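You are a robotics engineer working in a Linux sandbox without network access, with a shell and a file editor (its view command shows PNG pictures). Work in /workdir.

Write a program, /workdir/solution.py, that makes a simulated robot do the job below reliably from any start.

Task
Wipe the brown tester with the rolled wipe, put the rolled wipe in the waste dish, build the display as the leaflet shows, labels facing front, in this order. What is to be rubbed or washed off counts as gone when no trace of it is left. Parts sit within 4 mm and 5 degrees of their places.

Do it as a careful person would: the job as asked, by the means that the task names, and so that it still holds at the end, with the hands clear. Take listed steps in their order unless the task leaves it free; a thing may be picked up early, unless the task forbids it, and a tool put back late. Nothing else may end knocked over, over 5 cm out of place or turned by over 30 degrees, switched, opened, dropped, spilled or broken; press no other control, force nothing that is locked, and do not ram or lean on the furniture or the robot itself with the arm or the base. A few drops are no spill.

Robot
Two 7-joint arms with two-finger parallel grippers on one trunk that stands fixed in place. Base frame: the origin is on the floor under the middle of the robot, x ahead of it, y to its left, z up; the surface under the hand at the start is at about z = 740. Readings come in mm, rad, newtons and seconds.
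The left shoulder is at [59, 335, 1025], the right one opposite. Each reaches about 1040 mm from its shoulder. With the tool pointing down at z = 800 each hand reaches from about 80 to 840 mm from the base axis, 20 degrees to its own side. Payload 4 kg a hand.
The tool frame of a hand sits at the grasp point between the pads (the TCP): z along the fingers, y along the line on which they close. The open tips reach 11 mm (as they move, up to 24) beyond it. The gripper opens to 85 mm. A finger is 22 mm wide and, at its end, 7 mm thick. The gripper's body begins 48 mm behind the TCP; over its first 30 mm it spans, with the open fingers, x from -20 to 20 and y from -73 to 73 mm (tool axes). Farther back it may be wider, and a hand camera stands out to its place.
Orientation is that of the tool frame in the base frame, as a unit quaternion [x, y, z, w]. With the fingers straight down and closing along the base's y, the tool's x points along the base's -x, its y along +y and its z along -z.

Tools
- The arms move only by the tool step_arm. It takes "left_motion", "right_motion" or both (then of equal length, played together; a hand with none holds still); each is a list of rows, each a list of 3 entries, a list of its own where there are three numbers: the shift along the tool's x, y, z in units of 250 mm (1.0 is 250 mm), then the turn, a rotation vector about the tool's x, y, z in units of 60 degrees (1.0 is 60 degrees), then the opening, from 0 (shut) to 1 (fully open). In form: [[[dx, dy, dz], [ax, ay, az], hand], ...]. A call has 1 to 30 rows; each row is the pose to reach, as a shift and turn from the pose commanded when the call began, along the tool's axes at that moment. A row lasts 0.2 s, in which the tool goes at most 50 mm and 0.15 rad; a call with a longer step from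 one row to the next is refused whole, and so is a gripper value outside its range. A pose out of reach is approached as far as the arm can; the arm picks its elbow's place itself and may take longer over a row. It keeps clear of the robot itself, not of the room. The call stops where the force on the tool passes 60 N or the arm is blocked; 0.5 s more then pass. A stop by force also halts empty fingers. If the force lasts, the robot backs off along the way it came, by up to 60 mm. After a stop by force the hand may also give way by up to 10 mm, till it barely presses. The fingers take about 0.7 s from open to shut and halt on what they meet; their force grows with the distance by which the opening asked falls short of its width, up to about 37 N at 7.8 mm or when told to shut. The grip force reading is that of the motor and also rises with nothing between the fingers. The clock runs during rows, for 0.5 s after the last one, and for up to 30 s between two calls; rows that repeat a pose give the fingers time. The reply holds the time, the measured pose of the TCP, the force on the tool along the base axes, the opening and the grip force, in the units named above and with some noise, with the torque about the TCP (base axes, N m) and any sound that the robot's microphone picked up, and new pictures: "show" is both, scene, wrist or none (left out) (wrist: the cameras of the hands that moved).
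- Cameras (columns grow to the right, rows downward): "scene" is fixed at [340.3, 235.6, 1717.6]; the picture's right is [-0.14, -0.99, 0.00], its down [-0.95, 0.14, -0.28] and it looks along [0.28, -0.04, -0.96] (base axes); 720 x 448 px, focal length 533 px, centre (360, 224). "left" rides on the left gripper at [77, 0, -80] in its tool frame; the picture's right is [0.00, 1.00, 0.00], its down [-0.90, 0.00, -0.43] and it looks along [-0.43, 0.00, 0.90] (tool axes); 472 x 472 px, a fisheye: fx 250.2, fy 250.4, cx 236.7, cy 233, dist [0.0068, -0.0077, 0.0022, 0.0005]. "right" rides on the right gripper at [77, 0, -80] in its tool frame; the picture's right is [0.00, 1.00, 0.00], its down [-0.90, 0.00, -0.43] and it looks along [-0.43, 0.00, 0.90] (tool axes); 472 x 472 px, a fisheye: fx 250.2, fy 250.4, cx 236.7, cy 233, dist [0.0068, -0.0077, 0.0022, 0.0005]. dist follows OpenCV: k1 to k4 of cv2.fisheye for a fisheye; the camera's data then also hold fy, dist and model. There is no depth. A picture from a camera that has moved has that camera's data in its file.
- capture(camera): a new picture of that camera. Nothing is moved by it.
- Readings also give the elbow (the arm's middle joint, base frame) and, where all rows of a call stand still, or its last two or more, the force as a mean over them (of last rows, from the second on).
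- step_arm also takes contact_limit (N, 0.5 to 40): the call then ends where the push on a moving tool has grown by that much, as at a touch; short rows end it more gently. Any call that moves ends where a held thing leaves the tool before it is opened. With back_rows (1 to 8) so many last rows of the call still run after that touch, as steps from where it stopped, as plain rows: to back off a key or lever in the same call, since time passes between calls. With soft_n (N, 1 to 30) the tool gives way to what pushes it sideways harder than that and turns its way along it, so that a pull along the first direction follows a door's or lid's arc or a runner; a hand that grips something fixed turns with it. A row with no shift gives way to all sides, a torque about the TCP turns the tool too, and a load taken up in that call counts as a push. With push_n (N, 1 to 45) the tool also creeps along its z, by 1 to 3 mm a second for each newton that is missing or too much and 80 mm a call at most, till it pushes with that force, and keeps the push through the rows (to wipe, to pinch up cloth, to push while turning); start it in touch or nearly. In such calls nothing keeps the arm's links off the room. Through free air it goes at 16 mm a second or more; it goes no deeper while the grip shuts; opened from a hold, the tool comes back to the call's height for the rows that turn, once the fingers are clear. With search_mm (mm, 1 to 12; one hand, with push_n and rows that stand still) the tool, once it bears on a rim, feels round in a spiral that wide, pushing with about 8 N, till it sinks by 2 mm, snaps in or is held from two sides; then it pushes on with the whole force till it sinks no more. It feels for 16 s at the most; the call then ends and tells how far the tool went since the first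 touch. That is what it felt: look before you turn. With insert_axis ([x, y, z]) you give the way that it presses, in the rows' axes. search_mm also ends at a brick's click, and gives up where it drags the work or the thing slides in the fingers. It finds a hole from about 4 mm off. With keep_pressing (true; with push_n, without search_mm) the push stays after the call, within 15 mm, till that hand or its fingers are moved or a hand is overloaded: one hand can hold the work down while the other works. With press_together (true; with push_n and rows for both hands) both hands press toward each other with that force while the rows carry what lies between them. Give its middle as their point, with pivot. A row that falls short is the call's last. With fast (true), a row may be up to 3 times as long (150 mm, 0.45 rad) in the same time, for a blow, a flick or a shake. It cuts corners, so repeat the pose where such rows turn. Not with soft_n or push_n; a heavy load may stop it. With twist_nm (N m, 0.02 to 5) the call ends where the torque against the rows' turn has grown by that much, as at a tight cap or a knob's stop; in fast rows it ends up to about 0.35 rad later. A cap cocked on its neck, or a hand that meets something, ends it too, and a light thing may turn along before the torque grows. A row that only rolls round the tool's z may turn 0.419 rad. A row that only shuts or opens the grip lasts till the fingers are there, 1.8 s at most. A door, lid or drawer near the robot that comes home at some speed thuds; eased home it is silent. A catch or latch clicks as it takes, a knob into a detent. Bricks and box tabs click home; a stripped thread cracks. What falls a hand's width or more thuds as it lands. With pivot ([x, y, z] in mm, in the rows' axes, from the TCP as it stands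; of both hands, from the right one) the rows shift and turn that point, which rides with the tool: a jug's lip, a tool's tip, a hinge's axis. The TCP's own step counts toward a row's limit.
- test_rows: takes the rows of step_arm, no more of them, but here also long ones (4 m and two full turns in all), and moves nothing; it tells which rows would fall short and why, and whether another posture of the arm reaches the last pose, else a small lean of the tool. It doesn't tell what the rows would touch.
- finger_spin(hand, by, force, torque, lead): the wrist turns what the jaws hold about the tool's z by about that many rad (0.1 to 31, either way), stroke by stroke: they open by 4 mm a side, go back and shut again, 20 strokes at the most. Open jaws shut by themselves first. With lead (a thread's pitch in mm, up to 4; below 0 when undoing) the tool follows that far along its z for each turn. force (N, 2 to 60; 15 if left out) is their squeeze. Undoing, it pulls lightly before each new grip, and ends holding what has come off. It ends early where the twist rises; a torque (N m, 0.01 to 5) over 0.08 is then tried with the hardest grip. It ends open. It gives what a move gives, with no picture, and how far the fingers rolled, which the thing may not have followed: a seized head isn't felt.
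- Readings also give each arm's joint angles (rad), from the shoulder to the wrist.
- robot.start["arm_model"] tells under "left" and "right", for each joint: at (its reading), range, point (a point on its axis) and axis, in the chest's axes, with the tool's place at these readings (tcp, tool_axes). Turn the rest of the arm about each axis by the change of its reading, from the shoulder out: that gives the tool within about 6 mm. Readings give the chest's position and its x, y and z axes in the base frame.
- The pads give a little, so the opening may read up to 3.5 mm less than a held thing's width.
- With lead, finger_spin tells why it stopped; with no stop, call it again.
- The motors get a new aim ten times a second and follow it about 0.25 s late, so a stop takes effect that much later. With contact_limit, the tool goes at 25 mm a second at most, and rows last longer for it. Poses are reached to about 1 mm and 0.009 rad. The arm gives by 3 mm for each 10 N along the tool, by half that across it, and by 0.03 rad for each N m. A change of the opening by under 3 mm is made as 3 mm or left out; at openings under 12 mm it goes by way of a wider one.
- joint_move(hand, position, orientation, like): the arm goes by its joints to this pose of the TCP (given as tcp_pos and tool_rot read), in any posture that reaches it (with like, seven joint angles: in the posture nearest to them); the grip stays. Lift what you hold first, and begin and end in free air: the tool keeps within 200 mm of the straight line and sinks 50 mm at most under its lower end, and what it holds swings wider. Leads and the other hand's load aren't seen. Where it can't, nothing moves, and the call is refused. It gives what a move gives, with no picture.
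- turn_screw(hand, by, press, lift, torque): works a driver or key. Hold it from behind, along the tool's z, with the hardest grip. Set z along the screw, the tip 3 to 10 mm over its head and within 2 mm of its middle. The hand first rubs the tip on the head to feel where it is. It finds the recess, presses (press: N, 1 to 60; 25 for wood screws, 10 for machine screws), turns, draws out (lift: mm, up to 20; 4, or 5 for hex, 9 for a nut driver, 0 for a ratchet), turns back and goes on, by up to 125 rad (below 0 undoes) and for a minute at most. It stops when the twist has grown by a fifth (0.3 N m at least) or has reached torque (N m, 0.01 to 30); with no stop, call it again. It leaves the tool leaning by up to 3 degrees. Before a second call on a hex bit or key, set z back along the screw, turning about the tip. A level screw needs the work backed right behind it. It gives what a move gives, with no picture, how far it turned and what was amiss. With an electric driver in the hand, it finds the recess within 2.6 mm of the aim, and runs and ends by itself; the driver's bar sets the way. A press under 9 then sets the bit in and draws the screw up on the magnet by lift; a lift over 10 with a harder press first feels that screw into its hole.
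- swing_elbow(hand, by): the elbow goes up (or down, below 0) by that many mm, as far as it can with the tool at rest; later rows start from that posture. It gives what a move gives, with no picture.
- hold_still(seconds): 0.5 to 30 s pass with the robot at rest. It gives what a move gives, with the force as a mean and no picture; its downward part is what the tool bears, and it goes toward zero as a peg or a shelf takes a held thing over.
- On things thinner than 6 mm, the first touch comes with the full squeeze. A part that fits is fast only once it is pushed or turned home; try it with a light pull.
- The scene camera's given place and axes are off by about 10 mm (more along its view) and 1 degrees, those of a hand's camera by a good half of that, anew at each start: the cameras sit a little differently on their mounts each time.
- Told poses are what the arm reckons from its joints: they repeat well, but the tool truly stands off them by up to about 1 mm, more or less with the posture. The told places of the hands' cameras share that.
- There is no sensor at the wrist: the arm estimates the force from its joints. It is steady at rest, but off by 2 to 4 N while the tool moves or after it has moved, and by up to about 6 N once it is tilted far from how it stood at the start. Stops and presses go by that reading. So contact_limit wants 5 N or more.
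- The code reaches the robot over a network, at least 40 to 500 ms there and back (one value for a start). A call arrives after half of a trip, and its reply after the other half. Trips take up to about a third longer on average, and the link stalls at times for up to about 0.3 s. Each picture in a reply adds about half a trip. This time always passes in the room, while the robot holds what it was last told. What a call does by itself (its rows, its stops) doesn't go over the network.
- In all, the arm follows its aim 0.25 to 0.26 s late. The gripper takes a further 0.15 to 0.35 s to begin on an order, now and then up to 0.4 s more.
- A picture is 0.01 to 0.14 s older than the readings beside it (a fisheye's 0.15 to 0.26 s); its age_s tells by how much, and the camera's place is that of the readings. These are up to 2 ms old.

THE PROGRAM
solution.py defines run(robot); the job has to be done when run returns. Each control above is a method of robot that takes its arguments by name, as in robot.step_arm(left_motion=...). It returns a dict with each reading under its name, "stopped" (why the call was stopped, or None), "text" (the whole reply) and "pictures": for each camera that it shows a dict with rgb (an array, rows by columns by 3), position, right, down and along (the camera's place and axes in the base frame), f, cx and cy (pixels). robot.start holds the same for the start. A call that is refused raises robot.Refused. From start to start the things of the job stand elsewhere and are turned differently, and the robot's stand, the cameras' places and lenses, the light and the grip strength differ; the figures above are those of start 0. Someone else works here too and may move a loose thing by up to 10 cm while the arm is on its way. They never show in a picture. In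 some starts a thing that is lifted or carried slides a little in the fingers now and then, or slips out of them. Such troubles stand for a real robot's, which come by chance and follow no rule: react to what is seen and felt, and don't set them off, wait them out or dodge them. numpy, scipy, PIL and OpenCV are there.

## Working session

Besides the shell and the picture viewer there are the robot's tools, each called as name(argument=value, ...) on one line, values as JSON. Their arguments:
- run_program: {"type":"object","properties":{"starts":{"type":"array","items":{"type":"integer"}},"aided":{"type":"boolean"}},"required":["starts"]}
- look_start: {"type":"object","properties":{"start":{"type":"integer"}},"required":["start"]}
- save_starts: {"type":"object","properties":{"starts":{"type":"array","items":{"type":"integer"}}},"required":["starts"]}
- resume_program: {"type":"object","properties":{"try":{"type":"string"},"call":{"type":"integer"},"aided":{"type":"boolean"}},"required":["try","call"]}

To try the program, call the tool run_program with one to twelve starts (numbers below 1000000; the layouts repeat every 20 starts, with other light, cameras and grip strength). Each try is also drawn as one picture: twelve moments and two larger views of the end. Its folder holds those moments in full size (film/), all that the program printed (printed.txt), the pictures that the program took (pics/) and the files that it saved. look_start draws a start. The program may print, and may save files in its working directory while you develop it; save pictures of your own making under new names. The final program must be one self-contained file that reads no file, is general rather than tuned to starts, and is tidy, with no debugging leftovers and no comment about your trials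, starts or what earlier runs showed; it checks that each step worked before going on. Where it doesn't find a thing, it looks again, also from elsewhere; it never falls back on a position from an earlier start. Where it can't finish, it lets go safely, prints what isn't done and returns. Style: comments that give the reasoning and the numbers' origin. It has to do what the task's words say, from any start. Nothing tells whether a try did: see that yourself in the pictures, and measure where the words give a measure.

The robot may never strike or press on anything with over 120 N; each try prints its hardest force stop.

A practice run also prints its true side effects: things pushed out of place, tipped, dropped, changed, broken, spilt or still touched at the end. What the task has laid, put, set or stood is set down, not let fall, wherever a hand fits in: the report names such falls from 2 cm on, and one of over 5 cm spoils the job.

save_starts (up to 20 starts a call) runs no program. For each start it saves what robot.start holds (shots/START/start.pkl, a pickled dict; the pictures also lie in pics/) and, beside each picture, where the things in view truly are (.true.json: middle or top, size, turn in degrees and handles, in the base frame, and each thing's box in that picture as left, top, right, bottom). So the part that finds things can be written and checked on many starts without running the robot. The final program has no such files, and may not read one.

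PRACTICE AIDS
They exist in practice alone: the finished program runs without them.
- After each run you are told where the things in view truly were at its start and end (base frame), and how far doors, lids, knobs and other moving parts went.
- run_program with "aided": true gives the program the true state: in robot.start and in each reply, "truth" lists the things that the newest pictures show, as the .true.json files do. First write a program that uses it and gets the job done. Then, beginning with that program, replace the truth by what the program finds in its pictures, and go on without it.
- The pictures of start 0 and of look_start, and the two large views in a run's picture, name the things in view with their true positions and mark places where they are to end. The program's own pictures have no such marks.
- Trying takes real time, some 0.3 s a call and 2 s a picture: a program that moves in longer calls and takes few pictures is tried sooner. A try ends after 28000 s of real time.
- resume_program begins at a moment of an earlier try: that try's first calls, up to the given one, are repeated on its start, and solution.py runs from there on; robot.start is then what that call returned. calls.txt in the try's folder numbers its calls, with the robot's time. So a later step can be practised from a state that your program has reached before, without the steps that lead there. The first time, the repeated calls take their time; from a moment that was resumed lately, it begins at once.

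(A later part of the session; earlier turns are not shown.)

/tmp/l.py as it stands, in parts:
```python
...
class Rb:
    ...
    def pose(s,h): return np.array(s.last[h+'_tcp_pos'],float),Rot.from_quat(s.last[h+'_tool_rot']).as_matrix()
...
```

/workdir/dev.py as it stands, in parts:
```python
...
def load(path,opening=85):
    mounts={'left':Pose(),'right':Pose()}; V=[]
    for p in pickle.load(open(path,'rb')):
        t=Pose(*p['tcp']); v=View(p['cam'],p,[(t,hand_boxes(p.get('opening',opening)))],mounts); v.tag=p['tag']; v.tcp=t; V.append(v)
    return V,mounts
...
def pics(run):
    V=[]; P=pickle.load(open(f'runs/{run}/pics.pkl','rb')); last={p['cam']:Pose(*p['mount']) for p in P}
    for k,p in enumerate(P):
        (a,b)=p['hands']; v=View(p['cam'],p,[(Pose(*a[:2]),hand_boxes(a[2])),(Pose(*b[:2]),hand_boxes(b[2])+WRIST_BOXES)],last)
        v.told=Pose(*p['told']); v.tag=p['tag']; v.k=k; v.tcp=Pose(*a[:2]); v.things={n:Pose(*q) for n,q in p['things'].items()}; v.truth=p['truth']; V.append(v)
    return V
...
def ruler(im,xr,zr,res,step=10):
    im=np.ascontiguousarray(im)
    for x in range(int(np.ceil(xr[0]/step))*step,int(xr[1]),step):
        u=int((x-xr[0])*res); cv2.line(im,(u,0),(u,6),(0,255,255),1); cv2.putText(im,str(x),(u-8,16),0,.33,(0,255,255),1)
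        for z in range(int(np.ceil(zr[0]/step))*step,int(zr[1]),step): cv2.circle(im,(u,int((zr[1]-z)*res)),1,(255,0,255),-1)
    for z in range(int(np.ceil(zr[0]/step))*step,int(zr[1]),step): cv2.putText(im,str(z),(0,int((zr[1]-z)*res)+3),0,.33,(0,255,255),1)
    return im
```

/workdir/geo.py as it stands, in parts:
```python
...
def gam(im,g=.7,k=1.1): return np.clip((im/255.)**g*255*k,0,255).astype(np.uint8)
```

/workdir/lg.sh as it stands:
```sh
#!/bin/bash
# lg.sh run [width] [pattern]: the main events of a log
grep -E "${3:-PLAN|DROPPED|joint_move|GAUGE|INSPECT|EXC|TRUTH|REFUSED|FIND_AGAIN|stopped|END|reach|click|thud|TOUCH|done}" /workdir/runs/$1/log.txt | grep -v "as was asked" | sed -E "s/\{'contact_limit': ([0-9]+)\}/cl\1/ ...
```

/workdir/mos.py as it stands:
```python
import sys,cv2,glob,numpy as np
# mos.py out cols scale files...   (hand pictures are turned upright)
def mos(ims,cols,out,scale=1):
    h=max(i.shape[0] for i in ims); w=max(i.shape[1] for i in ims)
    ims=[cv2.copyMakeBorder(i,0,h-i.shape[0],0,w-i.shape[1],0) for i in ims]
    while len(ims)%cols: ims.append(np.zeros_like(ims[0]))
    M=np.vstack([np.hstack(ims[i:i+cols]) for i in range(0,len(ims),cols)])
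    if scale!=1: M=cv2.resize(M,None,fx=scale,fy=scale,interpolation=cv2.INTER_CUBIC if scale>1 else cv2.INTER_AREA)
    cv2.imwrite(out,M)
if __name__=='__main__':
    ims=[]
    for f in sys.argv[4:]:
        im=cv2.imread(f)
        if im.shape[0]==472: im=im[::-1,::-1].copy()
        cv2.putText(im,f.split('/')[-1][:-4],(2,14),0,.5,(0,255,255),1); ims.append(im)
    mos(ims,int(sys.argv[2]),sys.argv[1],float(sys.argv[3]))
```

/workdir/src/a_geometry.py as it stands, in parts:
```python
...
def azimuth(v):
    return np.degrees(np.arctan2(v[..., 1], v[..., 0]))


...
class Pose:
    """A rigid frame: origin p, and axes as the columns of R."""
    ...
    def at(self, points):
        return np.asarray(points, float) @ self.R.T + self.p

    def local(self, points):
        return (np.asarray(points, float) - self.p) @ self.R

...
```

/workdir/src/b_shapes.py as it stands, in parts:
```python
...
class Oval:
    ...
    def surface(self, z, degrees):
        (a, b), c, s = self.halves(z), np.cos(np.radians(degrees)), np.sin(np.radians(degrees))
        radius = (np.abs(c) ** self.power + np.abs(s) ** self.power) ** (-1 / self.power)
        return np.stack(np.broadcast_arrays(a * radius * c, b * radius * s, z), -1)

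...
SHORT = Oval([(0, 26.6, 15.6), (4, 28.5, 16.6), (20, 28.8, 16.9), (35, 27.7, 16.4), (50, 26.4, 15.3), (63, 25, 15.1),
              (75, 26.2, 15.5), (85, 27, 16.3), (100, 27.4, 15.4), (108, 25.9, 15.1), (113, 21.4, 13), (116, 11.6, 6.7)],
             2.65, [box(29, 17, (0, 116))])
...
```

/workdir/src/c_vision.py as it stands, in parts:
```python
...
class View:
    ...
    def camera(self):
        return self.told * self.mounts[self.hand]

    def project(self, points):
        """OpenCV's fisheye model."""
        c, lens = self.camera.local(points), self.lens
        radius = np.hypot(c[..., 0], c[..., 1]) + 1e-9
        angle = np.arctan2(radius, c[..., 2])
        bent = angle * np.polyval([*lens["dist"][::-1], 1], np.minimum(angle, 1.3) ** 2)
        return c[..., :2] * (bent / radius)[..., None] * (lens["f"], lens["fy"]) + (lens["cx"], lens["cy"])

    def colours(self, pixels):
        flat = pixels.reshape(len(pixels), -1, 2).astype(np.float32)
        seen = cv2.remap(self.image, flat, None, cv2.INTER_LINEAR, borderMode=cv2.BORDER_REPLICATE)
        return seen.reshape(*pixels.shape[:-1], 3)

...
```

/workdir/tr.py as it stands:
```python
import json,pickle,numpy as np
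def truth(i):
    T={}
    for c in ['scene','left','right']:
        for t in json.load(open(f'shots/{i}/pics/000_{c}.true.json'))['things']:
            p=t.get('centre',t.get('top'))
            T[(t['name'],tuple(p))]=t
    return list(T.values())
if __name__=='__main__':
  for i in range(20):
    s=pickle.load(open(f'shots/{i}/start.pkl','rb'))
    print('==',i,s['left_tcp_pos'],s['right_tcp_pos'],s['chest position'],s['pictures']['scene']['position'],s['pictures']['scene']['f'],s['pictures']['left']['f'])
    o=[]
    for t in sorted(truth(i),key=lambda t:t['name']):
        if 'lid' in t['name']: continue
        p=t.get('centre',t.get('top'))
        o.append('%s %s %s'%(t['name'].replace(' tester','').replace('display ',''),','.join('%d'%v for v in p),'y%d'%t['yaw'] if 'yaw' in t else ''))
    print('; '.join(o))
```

run_program(starts=[160,42,45,47,48,52,55,59], aided=true)

```text
start 160: the program ran to its end; ended at 1272 s after 457 calls; force stops 0; side effects: none; picture: runs/023_start160/film.png
truly, at the start (base frame, mm): rolled wipe middle [497.0, -156.0, 757.0], its own corners [[495.0, -104.0, 764.0], [491.0, -124.0, 762.0], [506.0, -127.0, 749.0], [508.0, -101.0, 752.0]], 11% lying open; brown tester middle [528.0, -33.0, 801.0], turned 179.0 degrees; display dish top [591.0, 452.0, 752.0], turned -66.0 degrees; side cheek middle [696.0, 581.0, 810.0], turned -66.0 degrees; side cheek middle [689.0, 480.0, 810.0], turned -66.0 degrees; header card middle [757.0, 559.0, 805.0], turned -66.0 degrees; front rail middle [628.0, 502.0, 764.0], turned -66.0 degrees; pink tester middle [681.0, -176.0, 816.0], turned 52.0 degrees; teal tester middle [688.0, -17.0, 816.0], turned -78.0 degrees; orange tester middle [668.0, -103.0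, 816.0], turned -85.0 degrees; grey tester middle [572.0, -178.0, 801.0], turned 122.0 degrees; brown tester's flip lid middle [528.0, -33.0, 858.0], turned to -0.0 degrees (shut 0.0, open 150.0); grey tester's flip lid middle [572.0, -178.0, 858.0], turned to -0.0 degrees (shut 0.0, open 150.0); orange tester's flip lid middle [667.0, -103.0, 887.0], turned to -0.0 degrees (shut 0.0, open 150.0); pink tester's flip lid middle [682.0, -177.0, 887.0], turned to -0.0 degrees (shut 0.0, open 150.0); teal tester's flip lid middle [687.0, -18.0, 887.0], turned to -0.0 degrees (shut 0.0, open 150.0)
truly, at the end (base frame, mm): rolled wipe middle [594.0, 447.0, 763.0], its own corners [[573.0, 495.0, 769.0], [578.0, 475.0, 768.0], [566.0, 462.0, 758.0], [585.0, 499.0, 754.0]], 12% lying open; brown tester middle [601.0, 215.0, 807.0], turned -90.0 degrees; display dish top [590.0, 452.0, 752.0], turned -66.0 degrees; side cheek middle [625.0, 62.0, 811.0], turned 0.0 degrees; side cheek middle [625.0, 278.0, 811.0], turned 0.0 degrees; header card middle [677.0, 170.0, 896.0], turned -90.0 degrees; front rail middle [574.0, 170.0, 782.0], turned -90.0 degrees; pink tester middle [648.0, 234.0, 847.0], turned -88.0 degrees; teal tester middle [649.0, 171.0, 847.0], turned -92.0 degrees; orange tester middle [648.0, 106.0, 847.0], turned -90.0 degrees; grey tester middle [601.0, 125.0, 807.0], turned -91.0 degrees; waste dish middle [590.0, 452.0, 762.0], turned -66.0 degrees; parts board middle [661.0, 516.0, 751.0], turned -66.0 degrees; pink tester's flip lid middle [648.0, 234.0, 918.0], turned to -0.0 degrees (shut 0.0, open 150.0); brown tester's flip lid middle [601.0, 215.0, 864.0], turned to -0.0 degrees (shut 0.0, open 150.0); teal tester's flip lid middle [648.0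, 171.0, 918.0], turned to -0.0 degrees (shut 0.0, open 150.0)
truly, parts that move: brown tester's flip lid turns from 0 (shut) to 150 (open) degrees: -0 at the start, -0 to -0 on the way, -0 at the end; grey tester's flip lid turns from 0 (shut) to 150 (open) degrees: -0 at the start, -0 to -0 on the way, -0 at the end; orange tester's flip lid turns from 0 (shut) to 150 (open) degrees: -0 at the start, -0 to -0 on the way, -0 at the end; pink tester's flip lid turns from 0 (shut) to 150 (open) degrees: -0 at the start, -0 to -0 on the way, -0 at the end; teal tester's flip lid turns from 0 (shut) to 150 (open) degrees: -0 at the start, -0 to -0 on the way, -0 at the end

start 42: the program ran to its end; ended at 1146 s after 443 calls; force stops 0; side effects: none; picture: runs/023_start42/film.png
truly, at the start (base frame, mm): rolled wipe middle [565.0, -316.0, 757.0], its own corners [[562.0, -263.0, 764.0], [558.0, -284.0, 762.0], [574.0, -286.0, 750.0], [575.0, -261.0, 752.0]], 11% lying open; brown tester middle [613.0, -182.0, 801.0], turned -95.0 degrees; display dish top [564.0, 314.0, 752.0], turned -75.0 degrees; side cheek middle [689.0, 424.0, 810.0], turned -75.0 degrees; side cheek middle [665.0, 325.0, 810.0], turned -75.0 degrees; header card middle [745.0, 392.0, 805.0], turned -75.0 degrees; front rail middle [608.0, 356.0, 764.0], turned -75.0 degrees; pink tester middle [765.0, -357.0, 816.0], turned -154.0 degrees; teal tester middle [753.0, -173.0, 816.0], turned -76.0 degrees; orange tester middle [735.0, -258.0, 816.0], turned -83.0 degrees; grey tester middle [657.0, -340.0, 801.0], turned -78.0 degrees; grey tester's flip lid middle [657.0, -340.0, 858.0], turned to -0.0 degrees (shut 0.0, open 150.0); brown tester's flip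 lid middle [612.0, -181.0, 858.0], turned to -0.0 degrees (shut 0.0, open 150.0); orange tester's flip lid middle [734.0, -258.0, 887.0], turned to -0.0 degrees (shut 0.0, open 150.0); pink tester's flip lid middle [764.0, -356.0, 887.0], turned to -0.0 degrees (shut 0.0, open 150.0); display base middle [625.0, 20.0, 763.0], turned -90.0 degrees
truly, at the end (base frame, mm): rolled wipe middle [562.0, 307.0, 762.0], its own corners [[546.0, 357.0, 768.0], [551.0, 337.0, 766.0], [532.0, 326.0, 758.0], [542.0, 352.0, 753.0]], 14% lying open; brown tester middle [601.0, 65.0, 807.0], turned -88.0 degrees; display dish top [562.0, 313.0, 752.0], turned -75.0 degrees; side cheek middle [626.0, -88.0, 811.0], turned 0.0 degrees; side cheek middle [625.0, 129.0, 811.0], turned 0.0 degrees; header card middle [677.0, 20.0, 896.0], turned -90.0 degrees; front rail middle [573.0, 20.0, 782.0], turned -90.0 degrees; pink tester middle [648.0, 84.0, 847.0], turned -89.0 degrees; teal tester middle [648.0, 20.0, 847.0], turned -90.0 degrees; orange tester middle [648.0, -43.0, 847.0], turned -89.0 degrees; grey tester middle [600.0, -24.0, 807.0], turned -92.0 degrees; waste dish middle [562.0, 313.0, 762.0], turned -75.0 degrees; parts board middle [643.0, 365.0, 751.0], turned -75.0 degrees; parts board middle [660.0, -260.0, 744.0], turned -88.0 degrees
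truly, parts that move: grey tester's flip lid turns from 0 (shut) to 150 (open) degrees: -0 at the start, -0 to -0 on the way, -0 at the end; brown tester's flip lid turns from 0 (shut) to 150 (open) degrees: -0 at the start, -0 to -0 on the way, -0 at the end; orange tester's flip lid turns from 0 (shut) to 150 (open) degrees: -0 at the start, -0 to -0 on the way, -0 at the end; pink tester's flip lid turns from 0 (shut) to 150 (open) degrees: -0 at the start, -0 to -0 on the way, -0 at the end; teal tester's flip lid turns from 0 (shut) to 150 (open) degrees: -0 at the start, -0 to -0 on the way, -0 at the end

start 45: the program ran to its end; ended at 763 s after 334 calls; force stops 0; side effects: none; picture: runs/023_start45/film.png
truly, at the start (base frame, mm): rolled wipe middle [561.0, -118.0, 757.0], its own corners [[565.0, -66.0, 764.0], [558.0, -85.0, 762.0], [573.0, -89.0, 749.0], [577.0, -65.0, 752.0]], 11% lying open; brown tester middle [624.0, 10.0, 801.0], turned -102.0 degrees; display dish top [530.0, 478.0, 752.0], turned -91.0 degrees; side cheek middle [680.0, 551.0, 810.0], turned -91.0 degrees; side cheek middle [631.0, 462.0, 810.0], turned -91.0 degrees; header card middle [725.0, 505.0, 805.0], turned -91.0 degrees; front rail middle [584.0, 507.0, 764.0], turned -91.0 degrees; pink tester middle [748.0, -168.0, 816.0], turned -104.0 degrees; teal tester middle [764.0, 1.0, 816.0], turned -83.0 degrees; orange tester middle [723.0, -91.0, 816.0], turned -167.0 degrees; grey tester middle [649.0, -153.0, 801.0], turned -85.0 degrees; grey tester's flip lid middle [648.0, -154.0, 858.0], turned to -0.0 degrees (shut 0.0, open 150.0); brown tester's flip lid middle [624.0, 10.0, 858.0], turned to -0.0 degrees (shut 0.0, open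 150.0); orange tester's flip lid middle [723.0, -91.0, 887.0], turned to -0.0 degrees (shut 0.0, open 150.0); pink tester's flip lid middle [747.0, -168.0, 887.0], turned to -0.0 degrees (shut 0.0, open 150.0); teal tester's flip lid middle [763.0, 1.0, 887.0], turned to -0.0 degrees (shut 0.0, open 150.0)
truly, at the end (base frame, mm): rolled wipe middle [527.0, 473.0, 761.0], its own corners [[525.0, 526.0, 766.0], [524.0, 506.0, 765.0], [509.0, 498.0, 753.0], [520.0, 524.0, 752.0]], 14% lying open; brown tester middle [618.0, 4.0, 801.0], turned -80.0 degrees; display dish top [530.0, 478.0, 752.0], turned -91.0 degrees; side cheek middle [626.0, 50.0, 758.0], turned 2.0 degrees; side cheek middle [631.0, 462.0, 810.0], turned -91.0 degrees; header card middle [725.0, 505.0, 805.0], turned -91.0 degrees; front rail middle [584.0, 507.0, 764.0], turned -91.0 degrees; pink tester middle [748.0, -168.0, 816.0], turned -104.0 degrees; teal tester middle [764.0, 1.0, 816.0], turned -83.0 degrees; orange tester middle [723.0, -91.0, 816.0], turned -167.0 degrees; grey tester middle [649.0, -153.0, 801.0], turned -85.0 degrees; waste dish middle [530.0, 478.0, 762.0], turned -91.0 degrees; parts board middle [620.0, 507.0, 751.0], turned -91.0 degrees; display base middle [624.0, 220.0, 763.0], turned -90.0 degrees; grey tester's flip lid middle [648.0, -154.0, 858.0], turned to -0.0 degrees (shut 0.0, open 150.0)
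truly, parts that move: grey tester's flip lid turns from 0 (shut) to 150 (open) degrees: -0 at the start, -0 to -0 on the way, -0 at the end; brown tester's flip lid turns from 0 (shut) to 150 (open) degrees: -0 at the start, -0 to 0.1 on the way, -0 at the end; orange tester's flip lid turns from 0 (shut) to 150 (open) degrees: -0 at the start, -0 to -0 on the way, -0 at the end; pink tester's flip lid turns from 0 (shut) to 150 (open) degrees: -0 at the start, -0 to -0 on the way, -0 at the end; teal tester's flip lid turns from 0 (shut) to 150 (open) degrees: -0 at the start, -0 to -0 on the way, -0 at the end
Stopped: the left arm fell short of its aim. Not done: set the first cheek in the display; set the second cheek in the display; set the header in the display; set the rail in the display; set the pink in the display; set the teal in the display; set the orange in the display; set the brown in the display; set the grey in the display; check the display.

start 47: the program ran to its end; ended at 1388 s after 557 calls; force stops 0; side effects: none; picture: runs/023_start47/film.png
truly, at the start (base frame, mm): rolled wipe middle [508.0, -334.0, 757.0], its own corners [[503.0, -282.0, 764.0], [501.0, -303.0, 762.0], [515.0, -304.0, 749.0], [516.0, -279.0, 752.0]], 11% lying open; brown tester middle [549.0, -198.0, 801.0], turned -92.0 degrees; display dish top [511.0, 313.0, 752.0], turned -95.0 degrees; side cheek middle [666.0, 374.0, 810.0], turned -95.0 degrees; side cheek middle [610.0, 289.0, 810.0], turned -95.0 degrees; header card middle [708.0, 325.0, 805.0], turned -95.0 degrees; front rail middle [568.0, 338.0, 764.0], turned -95.0 degrees; pink tester middle [702.0, -351.0, 816.0], turned -94.0 degrees; teal tester middle [685.0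, -200.0, 816.0], turned 102.0 degrees; orange tester middle [667.0, -283.0, 816.0], turned -22.0 degrees; grey tester middle [601.0, -354.0, 801.0], turned -75.0 degrees; grey tester's flip lid middle [601.0, -354.0, 858.0], turned to -0.0 degrees (shut 0.0, open 150.0); brown tester's flip lid middle [549.0, -198.0, 858.0], turned to -0.0 degrees (shut 0.0, open 150.0); orange tester's flip lid middle [667.0, -284.0, 887.0], turned to -0.0 degrees (shut 0.0, open 150.0); pink tester's flip lid middle [701.0, -351.0, 887.0], turned to -0.0 degrees (shut 0.0, open 150.0); teal tester's flip lid middle [685.0, -200.0, 887.0], turned to -0.0 degrees (shut 0.0, open 150.0)
truly, at the end (base frame, mm): rolled wipe middle [510.0, 306.0, 763.0], its own corners [[516.0, 358.0, 767.0], [511.0, 339.0, 767.0], [490.0, 332.0, 757.0], [505.0, 357.0, 753.0]], 13% lying open; brown tester middle [548.0, -198.0, 801.0], turned -90.0 degrees; display dish top [512.0, 313.0, 752.0], turned -95.0 degrees; side cheek middle [626.0, -89.0, 811.0], turned 0.0 degrees; side cheek middle [625.0, 128.0, 811.0], turned 0.0 degrees; header card middle [679.0, 20.0, 897.0], turned -90.0 degrees; front rail middle [573.0, 19.0, 782.0], turned -90.0 degrees; pink tester middle [647.0, 84.0, 847.0], turned -90.0 degrees; teal tester middle [630.0, 20.0, 826.0], turned -91.0 degrees; orange tester middle [667.0, -283.0, 816.0], turned -22.0 degrees; grey tester middle [601.0, -354.0, 801.0], turned -75.0 degrees; grey tester's flip lid middle [601.0, -354.0, 858.0], turned to -0.0 degrees (shut 0.0, open 150.0); waste dish middle [512.0, 313.0, 762.0], turned -95.0 degrees; orange tester's flip lid middle [667.0, -284.0, 887.0], turned to -0.0 degrees (shut 0.0, open 150.0); parts board middle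 [606.0, 335.0, 751.0], turned -95.0 degrees; brown tester's flip lid middle [547.0, -198.0, 858.0], turned to -0.0 degrees (shut 0.0, open 150.0)
truly, parts that move: grey tester's flip lid turns from 0 (shut) to 150 (open) degrees: -0 at the start, -0 to -0 on the way, -0 at the end; brown tester's flip lid turns from 0 (shut) to 150 (open) degrees: -0 at the start, -0 to -0 on the way, -0 at the end; orange tester's flip lid turns from 0 (shut) to 150 (open) degrees: -0 at the start, -0 to -0 on the way, -0 at the end; pink tester's flip lid turns from 0 (shut) to 150 (open) degrees: -0 at the start, -0 to -0 on the way, -0 at the end; teal tester's flip lid turns from 0 (shut) to 150 (open) degrees: -0 at the start, -0 to -0 on the way, -0 at the end
Stopped: the teal can't be found. Not done: set the teal in the display; set the orange in the display; set the brown in the display; set the grey in the display; check the display.

start 48: the program ran to its end; ended at 1134 s after 438 calls; force stops 0; side effects: none; picture: runs/023_start48/film.png
truly, at the start (base frame, mm): rolled wipe middle [532.0, -332.0, 757.0], its own corners [[525.0, -281.0, 764.0], [523.0, -301.0, 762.0], [538.0, -302.0, 750.0], [538.0, -277.0, 752.0]], 11% lying open; brown tester middle [559.0, -196.0, 801.0], turned -114.0 degrees; display dish top [532.0, 290.0, 752.0], turned -86.0 degrees; side cheek middle [675.0, 376.0, 810.0], turned -86.0 degrees; side cheek middle [634.0, 282.0, 810.0], turned -86.0 degrees; header card middle [725.0, 334.0, 805.0], turned -86.0 degrees; front rail middle [584.0, 324.0, 764.0], turned -86.0 degrees; pink tester middle [735.0, -344.0, 816.0], turned 18.0 degrees; teal tester middle [723.0, -172.0, 816.0], turned 46.0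 degrees; orange tester middle [696.0, -260.0, 816.0], turned -78.0 degrees; grey tester middle [626.0, -349.0, 801.0], turned -73.0 degrees; brown tester's flip lid middle [559.0, -195.0, 858.0], turned to -0.0 degrees (shut 0.0, open 150.0); grey tester's flip lid middle [626.0, -349.0, 858.0], turned to -0.0 degrees (shut 0.0, open 150.0); orange tester's flip lid middle [696.0, -260.0, 887.0], turned to -0.0 degrees (shut 0.0, open 150.0); pink tester's flip lid middle [736.0, -345.0, 887.0], turned to -0.0 degrees (shut 0.0, open 150.0); teal tester's flip lid middle [724.0, -172.0, 887.0], turned to -0.0 degrees (shut 0.0, open 150.0)
truly, at the end (base frame, mm): rolled wipe middle [530.0, 284.0, 763.0], its own corners [[528.0, 335.0, 766.0], [526.0, 315.0, 765.0], [508.0, 309.0, 757.0], [521.0, 332.0, 752.0]], 13% lying open; brown tester middle [601.0, 64.0, 807.0], turned -88.0 degrees; display dish top [532.0, 290.0, 752.0], turned -85.0 degrees; side cheek middle [625.0, -88.0, 811.0], turned 0.0 degrees; side cheek middle [625.0, 128.0, 811.0], turned 0.0 degrees; header card middle [677.0, 20.0, 896.0], turned -90.0 degrees; front rail middle [573.0, 20.0, 782.0], turned -90.0 degrees; pink tester middle [648.0, 84.0, 847.0], turned -90.0 degrees; teal tester middle [647.0, 21.0, 847.0], turned -89.0 degrees; orange tester middle [649.0, -43.0, 847.0], turned -91.0 degrees; grey tester middle [602.0, -25.0, 807.0], turned -90.0 degrees; waste dish middle [532.0, 290.0, 762.0], turned -85.0 degrees; parts board middle [621.0, 327.0, 751.0], turned -86.0 degrees; parts board middle [622.0, -269.0, 744.0], turned -83.0 degrees
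truly, parts that move: brown tester's flip lid turns from 0 (shut) to 150 (open) degrees: -0 at the start, -0 to -0 on the way, -0 at the end; grey tester's flip lid turns from 0 (shut) to 150 (open) degrees: -0 at the start, -0 to -0 on the way, -0 at the end; orange tester's flip lid turns from 0 (shut) to 150 (open) degrees: -0 at the start, -0 to -0 on the way, -0 at the end; pink tester's flip lid turns from 0 (shut) to 150 (open) degrees: -0 at the start, -0 to -0 on the way, -0 at the end; teal tester's flip lid turns from 0 (shut) to 150 (open) degrees: -0 at the start, -0 to -0 on the way, -0 at the end

start 52: the program ran to its end; ended at 1604 s after 624 calls; force stops 0; side effects: none; picture: runs/023_start52/film.png
truly, at the start (base frame, mm): rolled wipe middle [568.0, -304.0, 757.0], its own corners [[558.0, -253.0, 764.0], [557.0, -273.0, 762.0], [572.0, -273.0, 749.0], [570.0, -248.0, 752.0]], 11% lying open; brown tester middle [594.0, -164.0, 801.0], turned -86.0 degrees; display dish top [552.0, 330.0, 752.0], turned -84.0 degrees; side cheek middle [692.0, 421.0, 810.0], turned -84.0 degrees; side cheek middle [654.0, 326.0, 810.0], turned -84.0 degrees; header card middle [743.0, 381.0, 805.0], turned -84.0 degrees; front rail middle [602.0, 366.0, 764.0], turned -84.0 degrees; pink tester middle [750.0, -325.0, 816.0], turned 151.0 degrees; teal tester middle [731.0, -133.0, 816.0], turned -67.0 degrees; orange tester middle [727.0, -220.0, 816.0], turned -74.0 degrees; grey tester middle [663.0, -314.0, 801.0], turned -69.0 degrees; brown tester's flip lid middle [594.0, -164.0, 858.0], turned to -0.0 degrees (shut 0.0, open 150.0); grey tester's flip lid middle [663.0, -314.0, 858.0], turned to -0.0 degrees (shut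 0.0, open 150.0); orange tester's flip lid middle [726.0, -221.0, 887.0], turned to -0.0 degrees (shut 0.0, open 150.0); teal tester's flip lid middle [730.0, -133.0, 887.0], turned to -0.0 degrees (shut 0.0, open 150.0); pink tester's flip lid middle [750.0, -324.0, 887.0], turned to -0.0 degrees (shut 0.0, open 150.0)
truly, at the end (base frame, mm): rolled wipe middle [550.0, 323.0, 762.0], its own corners [[545.0, 376.0, 768.0], [546.0, 356.0, 766.0], [525.0, 342.0, 753.0], [535.0, 372.0, 752.0]], 14% lying open; brown tester middle [642.0, -218.0, 765.0], turned -149.0 degrees; display dish top [551.0, 330.0, 752.0], turned -83.0 degrees; side cheek middle [625.0, -38.0, 811.0], turned 0.0 degrees; side cheek middle [625.0, 178.0, 811.0], turned 0.0 degrees; header card middle [677.0, 70.0, 896.0], turned -90.0 degrees; front rail middle [573.0, 69.0, 782.0], turned -90.0 degrees; pink tester middle [649.0, 135.0, 847.0], turned -89.0 degrees; teal tester middle [648.0, 71.0, 847.0], turned -90.0 degrees; orange tester middle [648.0, 7.0, 847.0], turned -89.0 degrees; grey tester middle [673.0, -337.0, 801.0], turned -77.0 degrees; grey tester's flip lid middle [673.0, -337.0, 858.0], turned to -0.0 degrees (shut 0.0, open 150.0); waste dish middle [551.0, 330.0, 762.0], turned -83.0 degrees; parts board middle [638.0, 370.0, 751.0], turned -84.0 degrees; brown tester's flip lid middle [672.0, -267.0, 764.0], turned to -0.0 degrees (shut 0.0, open 150.0); parts board middle [653.0, -234.0, 744.0], turned -79.0 degrees
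truly, parts that move: brown tester's flip lid turns from 0 (shut) to 150 (open) degrees: -0 at the start, -0 to -0 on the way, -0 at the end; grey tester's flip lid turns from 0 (shut) to 150 (open) degrees: -0 at the start, -0 to -0 on the way, -0 at the end; orange tester's flip lid turns from 0 (shut) to 150 (open) degrees: -0 at the start, -0 to -0 on the way, -0 at the end; teal tester's flip lid turns from 0 (shut) to 150 (open) degrees: -0 at the start, -0 to -0 on the way, -0 at the end; pink tester's flip lid turns from 0 (shut) to 150 (open) degrees: -0 at the start, -0 to -0 on the way, -0 at the end
Stopped: the brown can't be found. Not done: set the brown in the display; set the grey in the display; check the display.

start 55: the program ran to its end; ended at 1063 s after 457 calls; force stops 0; side effects: none; picture: runs/023_start55/film.png
truly, at the start (base frame, mm): rolled wipe middle [515.0, -179.0, 757.0], its own corners [[512.0, -126.0, 764.0], [508.0, -147.0, 762.0], [523.0, -149.0, 749.0], [524.0, -124.0, 752.0]], 11% lying open; brown tester middle [561.0, -44.0, 801.0], turned -94.0 degrees; display dish top [560.0, 423.0, 752.0], turned -94.0 degrees; side cheek middle [714.0, 488.0, 810.0], turned -94.0 degrees; side cheek middle [660.0, 401.0, 810.0], turned -94.0 degrees; header card middle [757.0, 440.0, 805.0], turned -94.0 degrees; front rail middle [616.0, 450.0, 764.0], turned -94.0 degrees; pink tester middle [708.0, -202.0, 816.0], turned -96.0 degrees; teal tester middle [717.0, -32.0, 816.0], turned 165.0 degrees; orange tester middle [684.0, -118.0, 816.0], turned -82.0 degrees; grey tester middle [621.0, -190.0, 801.0], turned -166.0 degrees; waste dish middle [560.0, 423.0, 762.0], turned -94.0 degrees
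truly, at the end (base frame, mm): rolled wipe middle [558.0, 418.0, 761.0], its own corners [[567.0, 470.0, 765.0], [561.0, 451.0, 762.0], [541.0, 448.0, 759.0], [555.0, 469.0, 753.0]], 15% lying open; brown tester middle [601.0, 216.0, 807.0], turned -91.0 degrees; display dish top [559.0, 423.0, 752.0], turned -93.0 degrees; side cheek middle [625.0, 62.0, 811.0], turned 0.0 degrees; side cheek middle [625.0, 278.0, 811.0], turned 0.0 degrees; header card middle [676.0, 170.0, 896.0], turned -90.0 degrees; front rail middle [572.0, 169.0, 782.0], turned -90.0 degrees; pink tester middle [648.0, 233.0, 847.0], turned -93.0 degrees; teal tester middle [649.0, 171.0, 847.0], turned -91.0 degrees; orange tester middle [649.0, 107.0, 847.0], turned -91.0 degrees; grey tester middle [600.0, 127.0, 807.0], turned -92.0 degrees; waste dish middle [559.0, 423.0, 762.0], turned -93.0 degrees; parts board middle [652.0, 447.0, 751.0], turned -94.0 degrees; pink tester's flip lid middle [647.0, 233.0, 918.0], turned to -0.0 degrees (shut 0.0, open 150.0); brown tester's flip lid middle [601.0, 216.0, 864.0], turned to -0.0 degrees (shut 0.0, open 150.0); teal tester's flip lid middle [648.0, 171.0, 918.0], turned to -0.0 degrees (shut 0.0, open 150.0)
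truly, parts that move: grey tester's flip lid turns from 0 (shut) to 150 (open) degrees: -0 at the start, -0 to 0.1 on the way, -0 at the end; pink tester's flip lid turns from 0 (shut) to 150 (open) degrees: -0 at the start, -0 to -0 on the way, -0 at the end; orange tester's flip lid turns from 0 (shut) to 150 (open) degrees: -0 at the start, -0 to -0 on the way, -0 at the end; brown tester's flip lid turns from 0 (shut) to 150 (open) degrees: -0 at the start, -0 to -0 on the way, -0 at the end; teal tester's flip lid turns from 0 (shut) to 150 (open) degrees: -0 at the start, -0 to -0 on the way, -0 at the end

start 59: the program ran to its end; ended at 1096 s after 443 calls; force stops 0; side effects: none; picture: runs/023_start59/film.png
truly, at the start (base frame, mm): rolled wipe middle [543.0, -317.0, 757.0], its own corners [[543.0, -264.0, 764.0], [538.0, -285.0, 762.0], [552.0, -288.0, 749.0], [555.0, -262.0, 752.0]], 11% lying open; brown tester middle [595.0, -184.0, 801.0], turned -97.0 degrees; display dish top [512.0, 294.0, 752.0], turned -97.0 degrees; side cheek middle [669.0, 350.0, 810.0], turned -97.0 degrees; side cheek middle [610.0, 267.0, 810.0], turned -97.0 degrees; header card middle [709.0, 299.0, 805.0], turned -97.0 degrees; front rail middle [569.0, 317.0, 764.0], turned -97.0 degrees; pink tester middle [734.0, -349.0, 816.0], turned -99.0 degrees; teal tester middle [738.0, -165.0, 816.0], turned 150.0 degrees; orange tester middle [715.0, -264.0, 816.0], turned -85.0 degrees; grey tester middle [645.0, -324.0, 801.0], turned -83.0 degrees; brown tester's flip lid middle [594.0, -184.0, 858.0], turned to -0.0 degrees (shut 0.0, open 150.0); grey tester's flip lid middle [645.0, -324.0, 858.0], turned to -0.0 degrees (shut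 0.0, open 150.0); orange tester's flip lid middle [714.0, -264.0, 887.0], turned to -0.0 degrees (shut 0.0, open 150.0); waste dish middle [512.0, 294.0, 762.0], turned -97.0 degrees; teal tester's flip lid middle [738.0, -165.0, 887.0], turned to -0.0 degrees (shut 0.0, open 150.0)
truly, at the end (base frame, mm): rolled wipe middle [512.0, 285.0, 762.0], its own corners [[518.0, 338.0, 769.0], [512.0, 318.0, 767.0], [522.0, 314.0, 752.0], [536.0, 334.0, 755.0]], 12% lying open; brown tester middle [601.0, 65.0, 807.0], turned -89.0 degrees; display dish top [513.0, 294.0, 752.0], turned -97.0 degrees; side cheek middle [625.0, -88.0, 811.0], turned 0.0 degrees; side cheek middle [625.0, 128.0, 811.0], turned 0.0 degrees; header card middle [676.0, 20.0, 896.0], turned -90.0 degrees; front rail middle [573.0, 20.0, 782.0], turned -90.0 degrees; pink tester middle [648.0, 84.0, 847.0], turned -89.0 degrees; teal tester middle [648.0, 19.0, 847.0], turned -90.0 degrees; orange tester middle [648.0, -44.0, 847.0], turned -90.0 degrees; grey tester middle [600.0, -25.0, 807.0], turned -90.0 degrees; waste dish middle [513.0, 294.0, 762.0], turned -97.0 degrees; parts board middle [604.0, 313.0, 751.0], turned -97.0 degrees; parts board middle [640.0, -264.0, 744.0], turned -90.0 degrees
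truly, parts that move: brown tester's flip lid turns from 0 (shut) to 150 (open) degrees: -0 at the start, -0 to -0 on the way, -0 at the end; grey tester's flip lid turns from 0 (shut) to 150 (open) degrees: -0 at the start, -0 to -0 on the way, -0 at the end; orange tester's flip lid turns from 0 (shut) to 150 (open) degrees: -0 at the start, -0 to -0 on the way, -0 at the end; teal tester's flip lid turns from 0 (shut) to 150 (open) degrees: -0 at the start, -0 to -0 on the way, -0 at the end; pink tester's flip lid turns from 0 (shut) to 150 (open) degrees: -0 at the start, -0 to -0 on the way, -0 at the end
```

```bash
cd /workdir; ls runs | tail -8; for s in 160 42 45 47 48 52 55 59; do echo "== $s $(grep -h "TOUCH depth" runs/023_start$s/log.txt | awk '{printf $5" "}') | $(grep "WATCH GAUGE" runs/023_start$s/log.txt | tr -d '[]' | awk '{printf $12" "}')"; ./lg.sh 023_start$s 130 "EXC|DROPPED|REFUSED|False" | head -7; done
```

```text
023_start160
023_start42
023_start45
023_start47
023_start48
023_start52
023_start55
023_start59
== 160 -3.7 -2.3 -1.3 -1.0 0.1  | 2.5 2. -1.1 -2.2 -0.2 -0.3 0.4 1.5 
== 42 -3.2 -3.2 -2.0 -1.3 -0.1  | 2. 2.1 0.7 -2.7 -0.9 -0.7 -0.1 3.6 
== 45 -3.2 -1.2 0.6 0.7 1.8  | 0.9 0.9 -1.6 -1.8 -0.2 -0.4 0.7 1. 
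#231 EXC in install NoWay the left arm fell short of its aim
#232 EXC in recover NoWay the left arm fell short of its aim
#252 EXC in install NoWay the left arm fell short of its aim
#253 EXC in recover NoWay the left arm fell short of its aim
#305 EXC in install NoWay the left arm fell short of its aim
#306 EXC in recover NoWay the left arm fell short of its aim
#327 EXC in install NoWay the left arm fell short of its aim
== 47 -3.9 -1.9 -1.1 -0.7 0.6  | 1.5 1.5 -0.2 -0.4 1.3 0.9 2.8 0.6 
#342 EXC in install Moved the teal is not where it was
#390 EXC in find_again Trouble the teal can't be found
#390 EXC in recover Trouble the teal can't be found
#397 EXC in install Moved the teal is not where it was
#444 EXC in find_again Trouble the teal can't be found
#444 EXC in recover Trouble the teal can't be found
#453 EXC in install Moved the teal is not where it was
== 48 -3.3 -5.0 -3.3 -2.7 -2.0  | 1.5 1.8 -1.9 -2.5 -0.2 -0.8 5. 2.9 
== 52 -2.4 -2.1 -1.2 0.1 0.4  | 4.3 4.8 3.4 -1.9 -0. -0.5 1.4 4.5 
#179 DROPPED brown carry/place/travel/play [array([ 453.7, 520.9, 1009.2]), array([ 590.2, -167.3, 885. ])]
#179 EXC in put_aside Dropped the brown is not where it was
#226 EXC in find_again Trouble the brown can't be found
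#226 EXC in recover Trouble the brown can't be found
#427 EXC in install Moved the brown is not where it was
#473 EXC in find_again Trouble the brown can't be found
#473 EXC in recover Trouble the brown can't be found
== 55 -3.3 -3.6 -2.2 -1.4 -0.8  | 1.6 1.2 -0.5 -1.5 -0.3 -0.3 2.9 3.1 
== 59 -4.2 -3.2 -2.1 -1.9 -0.8  | 2.3 2.3 0.1 -2.6 0. -0.4 0.9 1.6 
```

```bash
cd /workdir; cat > t36.py <<'E'
from dev import *
def unwrap(v,pose,res=1.6):
    z=np.arange(0,112,1/res)[None,:]
    e=pose.local(v.camera.p); a0=azimuth(e); a0=round(a0/90)*90
    a=a0+np.linspace(-75,75,int(56*res))[:,None]
    P=SHORT.surface(z,a)
    return gam(cv2.remap(np.ascontiguousarray(v.lens['rgb'][...,::-1]),v.project(pose.at(P)).astype(np.float32),None,cv2.INTER_CUBIC))
if __name__=='__main__':
  rows=[]
  for s in sys.argv[2:]:
    run=f'{sys.argv[1]}_start{s}'; V=pics(run); P=pickle.load(open(f'runs/{run}/pics.pkl','rb'))
    ims=[unwrap(v,Pose(*P[v.k]['fit'])) for v in V if 'fit' in P[v.k]]
    rows.append(np.hstack(ims[:8]))
  cv2.imwrite('v/a.png',np.vstack(rows))
E
python3 t36.py 023 160 42 45 47 48 52 55 59
```

```text
(no output)
```

View /workdir/v/a.png

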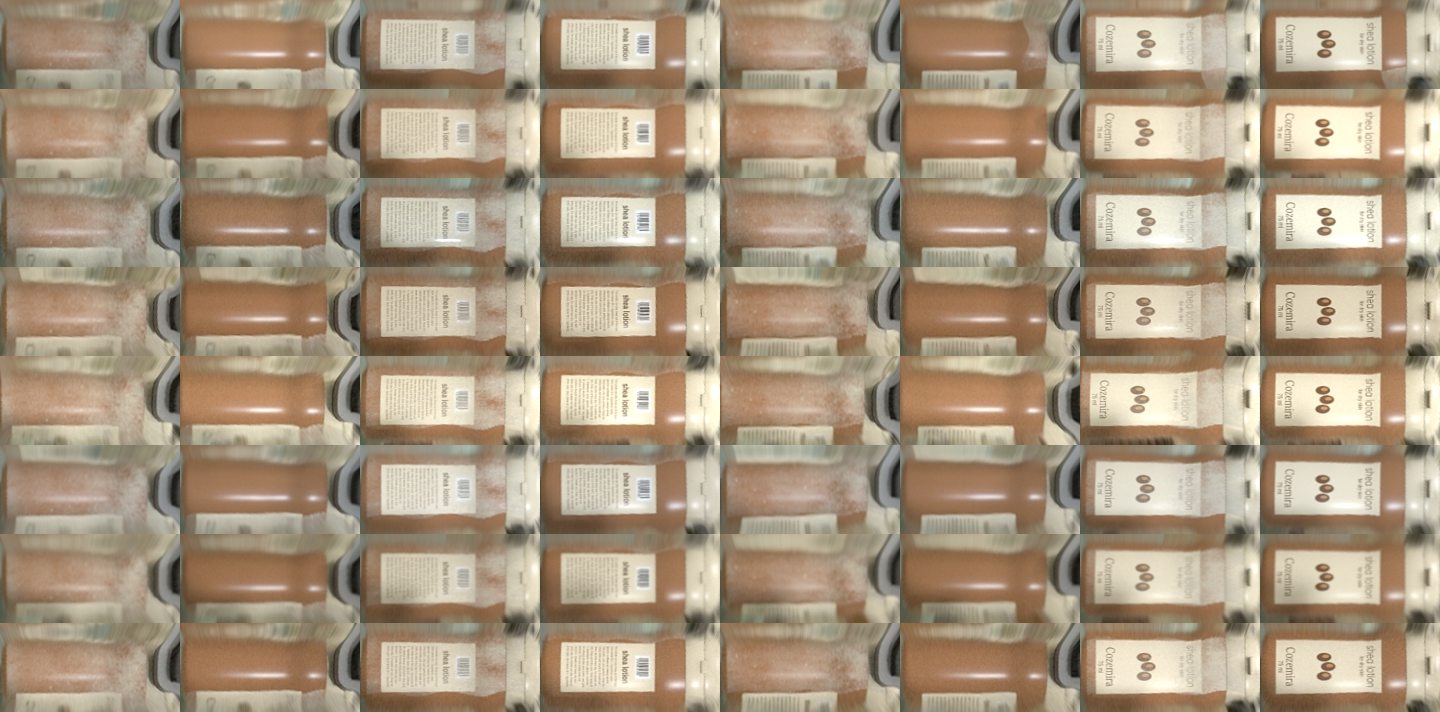

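```bash
cd /workdir; cat > t37.py <<'E'
from t36 import *
rows=[]
for s in (160,55,52):
    run=f'023_start{s}'; V=pics(run); P=pickle.load(open(f'runs/{run}/pics.pkl','rb'))
    W=[v for v in V if 'fit' in P[v.k]]
    rows.append(np.hstack([ruler(unwrap(W[k],Pose(*P[W[k].k]['fit']),3.2),(0,112),(-28,28),3.2,20) for k in (1,4,5,7)]))
cv2.imwrite('v/a.png',np.vstack(rows))
V=pics('023_start160'); print([(v.k,v.tag.split('/')[-2]) for v in V[19:46]])
E
python3 t37.py
```

```text
[(19, 'pick'), (20, 'pick'), (21, 'side_view'), (22, 'place'), (23, 'side_view'), (24, 'carry'), (25, 'wipe_lid'), (26, 'pick'), (27, 'pick'), (28, 'hold_tester'), (29, 'hold_tester'), (30, 'wipe_lid'), (31, 'hold_tester'), (32, 'hold_tester'), (33, 'wipe_sides'), (34, 'wipe_sides'), (35, 'wipe_sides'), (36, 'wipe_sides'), (37, 'wipe_sides'), (38, 'wipe_sides'), (39, 'wipe_sides'), (40, 'wipe_sides'), (41, 'discard_wipe'), (42, 'discard_wipe'), (43, 'side_view'), (44, 'place'), (45, 'side_view')]
```

View /workdir/v/a.png

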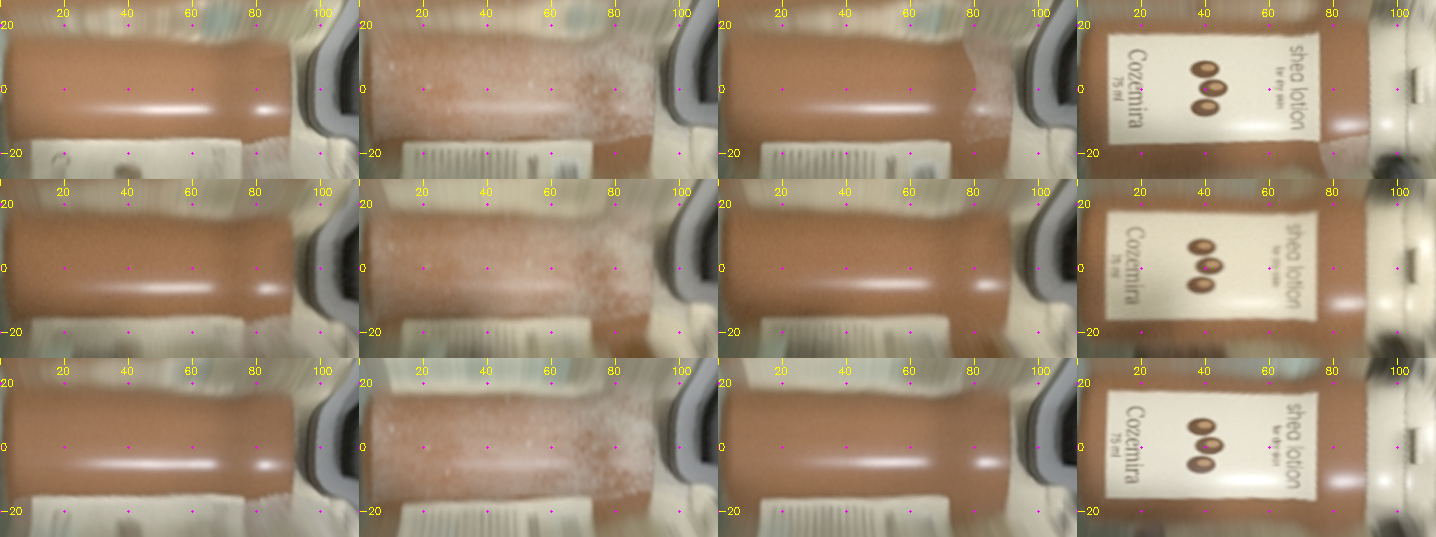

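```bash
cd /workdir; cat > t38.py <<'E'
from dev import *
def tint(v,pose,z,a,q=30):
    a0=round(azimuth(pose.local(v.camera.p))/90)*90
    c=v.colours(v.project(pose.at(SHORT.surface(np.arange(*z,1.5)[:,None],a0+np.arange(-a,a+1,3.)))))+1
    return np.percentile(np.log(c[...,2]/c[...,0]),q)
for s in (160,42,45,47,48,52,55,59):
    run=f'023_start{s}'; V=pics(run); P=pickle.load(open(f'runs/{run}/pics.pkl','rb'))
    W=[(v,Pose(*P[v.k]['fit'])) for v in V if 'fit' in P[v.k]]
    for b in (0,1):
        o=[]
        for k in range(4):
            v,p=W[2*k+b]
            zs=[(6,22),(30,48),(56,72),(81,88)] if k%2==0 else [(3,7),(80,87)]
            o.append(' '.join('%3d'%(-100*tint(v,p,z,30)) for z in zs)+(' (%2d)'%(-100*tint(v,p,(48,56),30,70)) if k%2 else ''))
        print('%3d'%s,' | '.join(o))
E
python3 t38.py
```

```text
160  56  55  38  25 |  78  36 (15) |  63  51  41  30 |  85  17 (15)
160  85  85  84  83 |  93  83 (17) |  86  85  85  42 |  94  83 (16)
 42  64  63  45  31 |  89  44 (23) |  72  59  49  38 |  78  24 (23)
 42  98  96  95  93 |  99  91 (24) |  96  94  92  91 |  96  89 (23)
 45  50  50  33  21 |  76  31 (11) |  58  46  36  26 |  80  13 (11)
 45  84  81  81  81 |  86  78 (13) |  82  80  80  78 |  83  76 (12)
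 47  64  63  45  34 |  92  43 (23) |  72  60  50  38 |  93  26 (23)
 47  98  96  96  95 | 102  93 (25) |  98  96  96  95 | 103  93 (24)
 48  62  61  43  32 |  78  43 (21) |  71  55  48  33 |  59  22 (21)
 48  93  91  91  87 |  96  87 (23) |  93  90  91  87 |  96  88 (22)
 52  50  50  33  22 |  75  32 (12) |  59  47  37  27 |  70  14 (12)
 52  83  82  81  80 |  88  78 (14) |  84  82  82  80 |  86  77 (13)
 55  61  60  42  31 |  88  41 (21) |  70  57  46  35 |  82  22 (20)
 55  96  93  93  91 |  98  89 (22) |  96  93  92  91 |  98  88 (21)
 59  61  60  43  31 |  91  42 (21) |  69  57  47  37 |  90  23 (20)
 59  95  93  93  91 |  99  89 (22) |  95  92  93  91 |  99  89 (21)
```

```bash
cd /workdir; cat > t39.py <<'E'
from dev import *
rows=[]
for s in (160,42,45,52,55):
    run=f'023_start{s}'; V=pics(run); P=pickle.load(open(f'runs/{run}/pics.pkl','rb'))
    W=[(v,Pose(*P[v.k]['fit'])) for v in V if 'fit' in P[v.k]]
    ims=[]
    for k in (2,3,6,7):
        v,p=W[k]; a0=round(azimuth(p.local(v.camera.p))/90)*90
        S=SHORT.surface(np.arange(-3,58,1/5.8)[None,:],a0+np.linspace(-70,70,190)[:,None])
        ims.append(cv2.remap(np.ascontiguousarray(v.lens['rgb'][...,::-1]),v.project(p.at(S)).astype(np.float32),None,cv2.INTER_CUBIC))
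    im=np.hstack(ims).astype(float); rows.append(np.clip(im*240/np.percentile(im,98),0,255).astype(np.uint8))
cv2.imwrite('v/a.png',np.vstack(rows))
E
python3 t39.py
```

```text
(no output)
```

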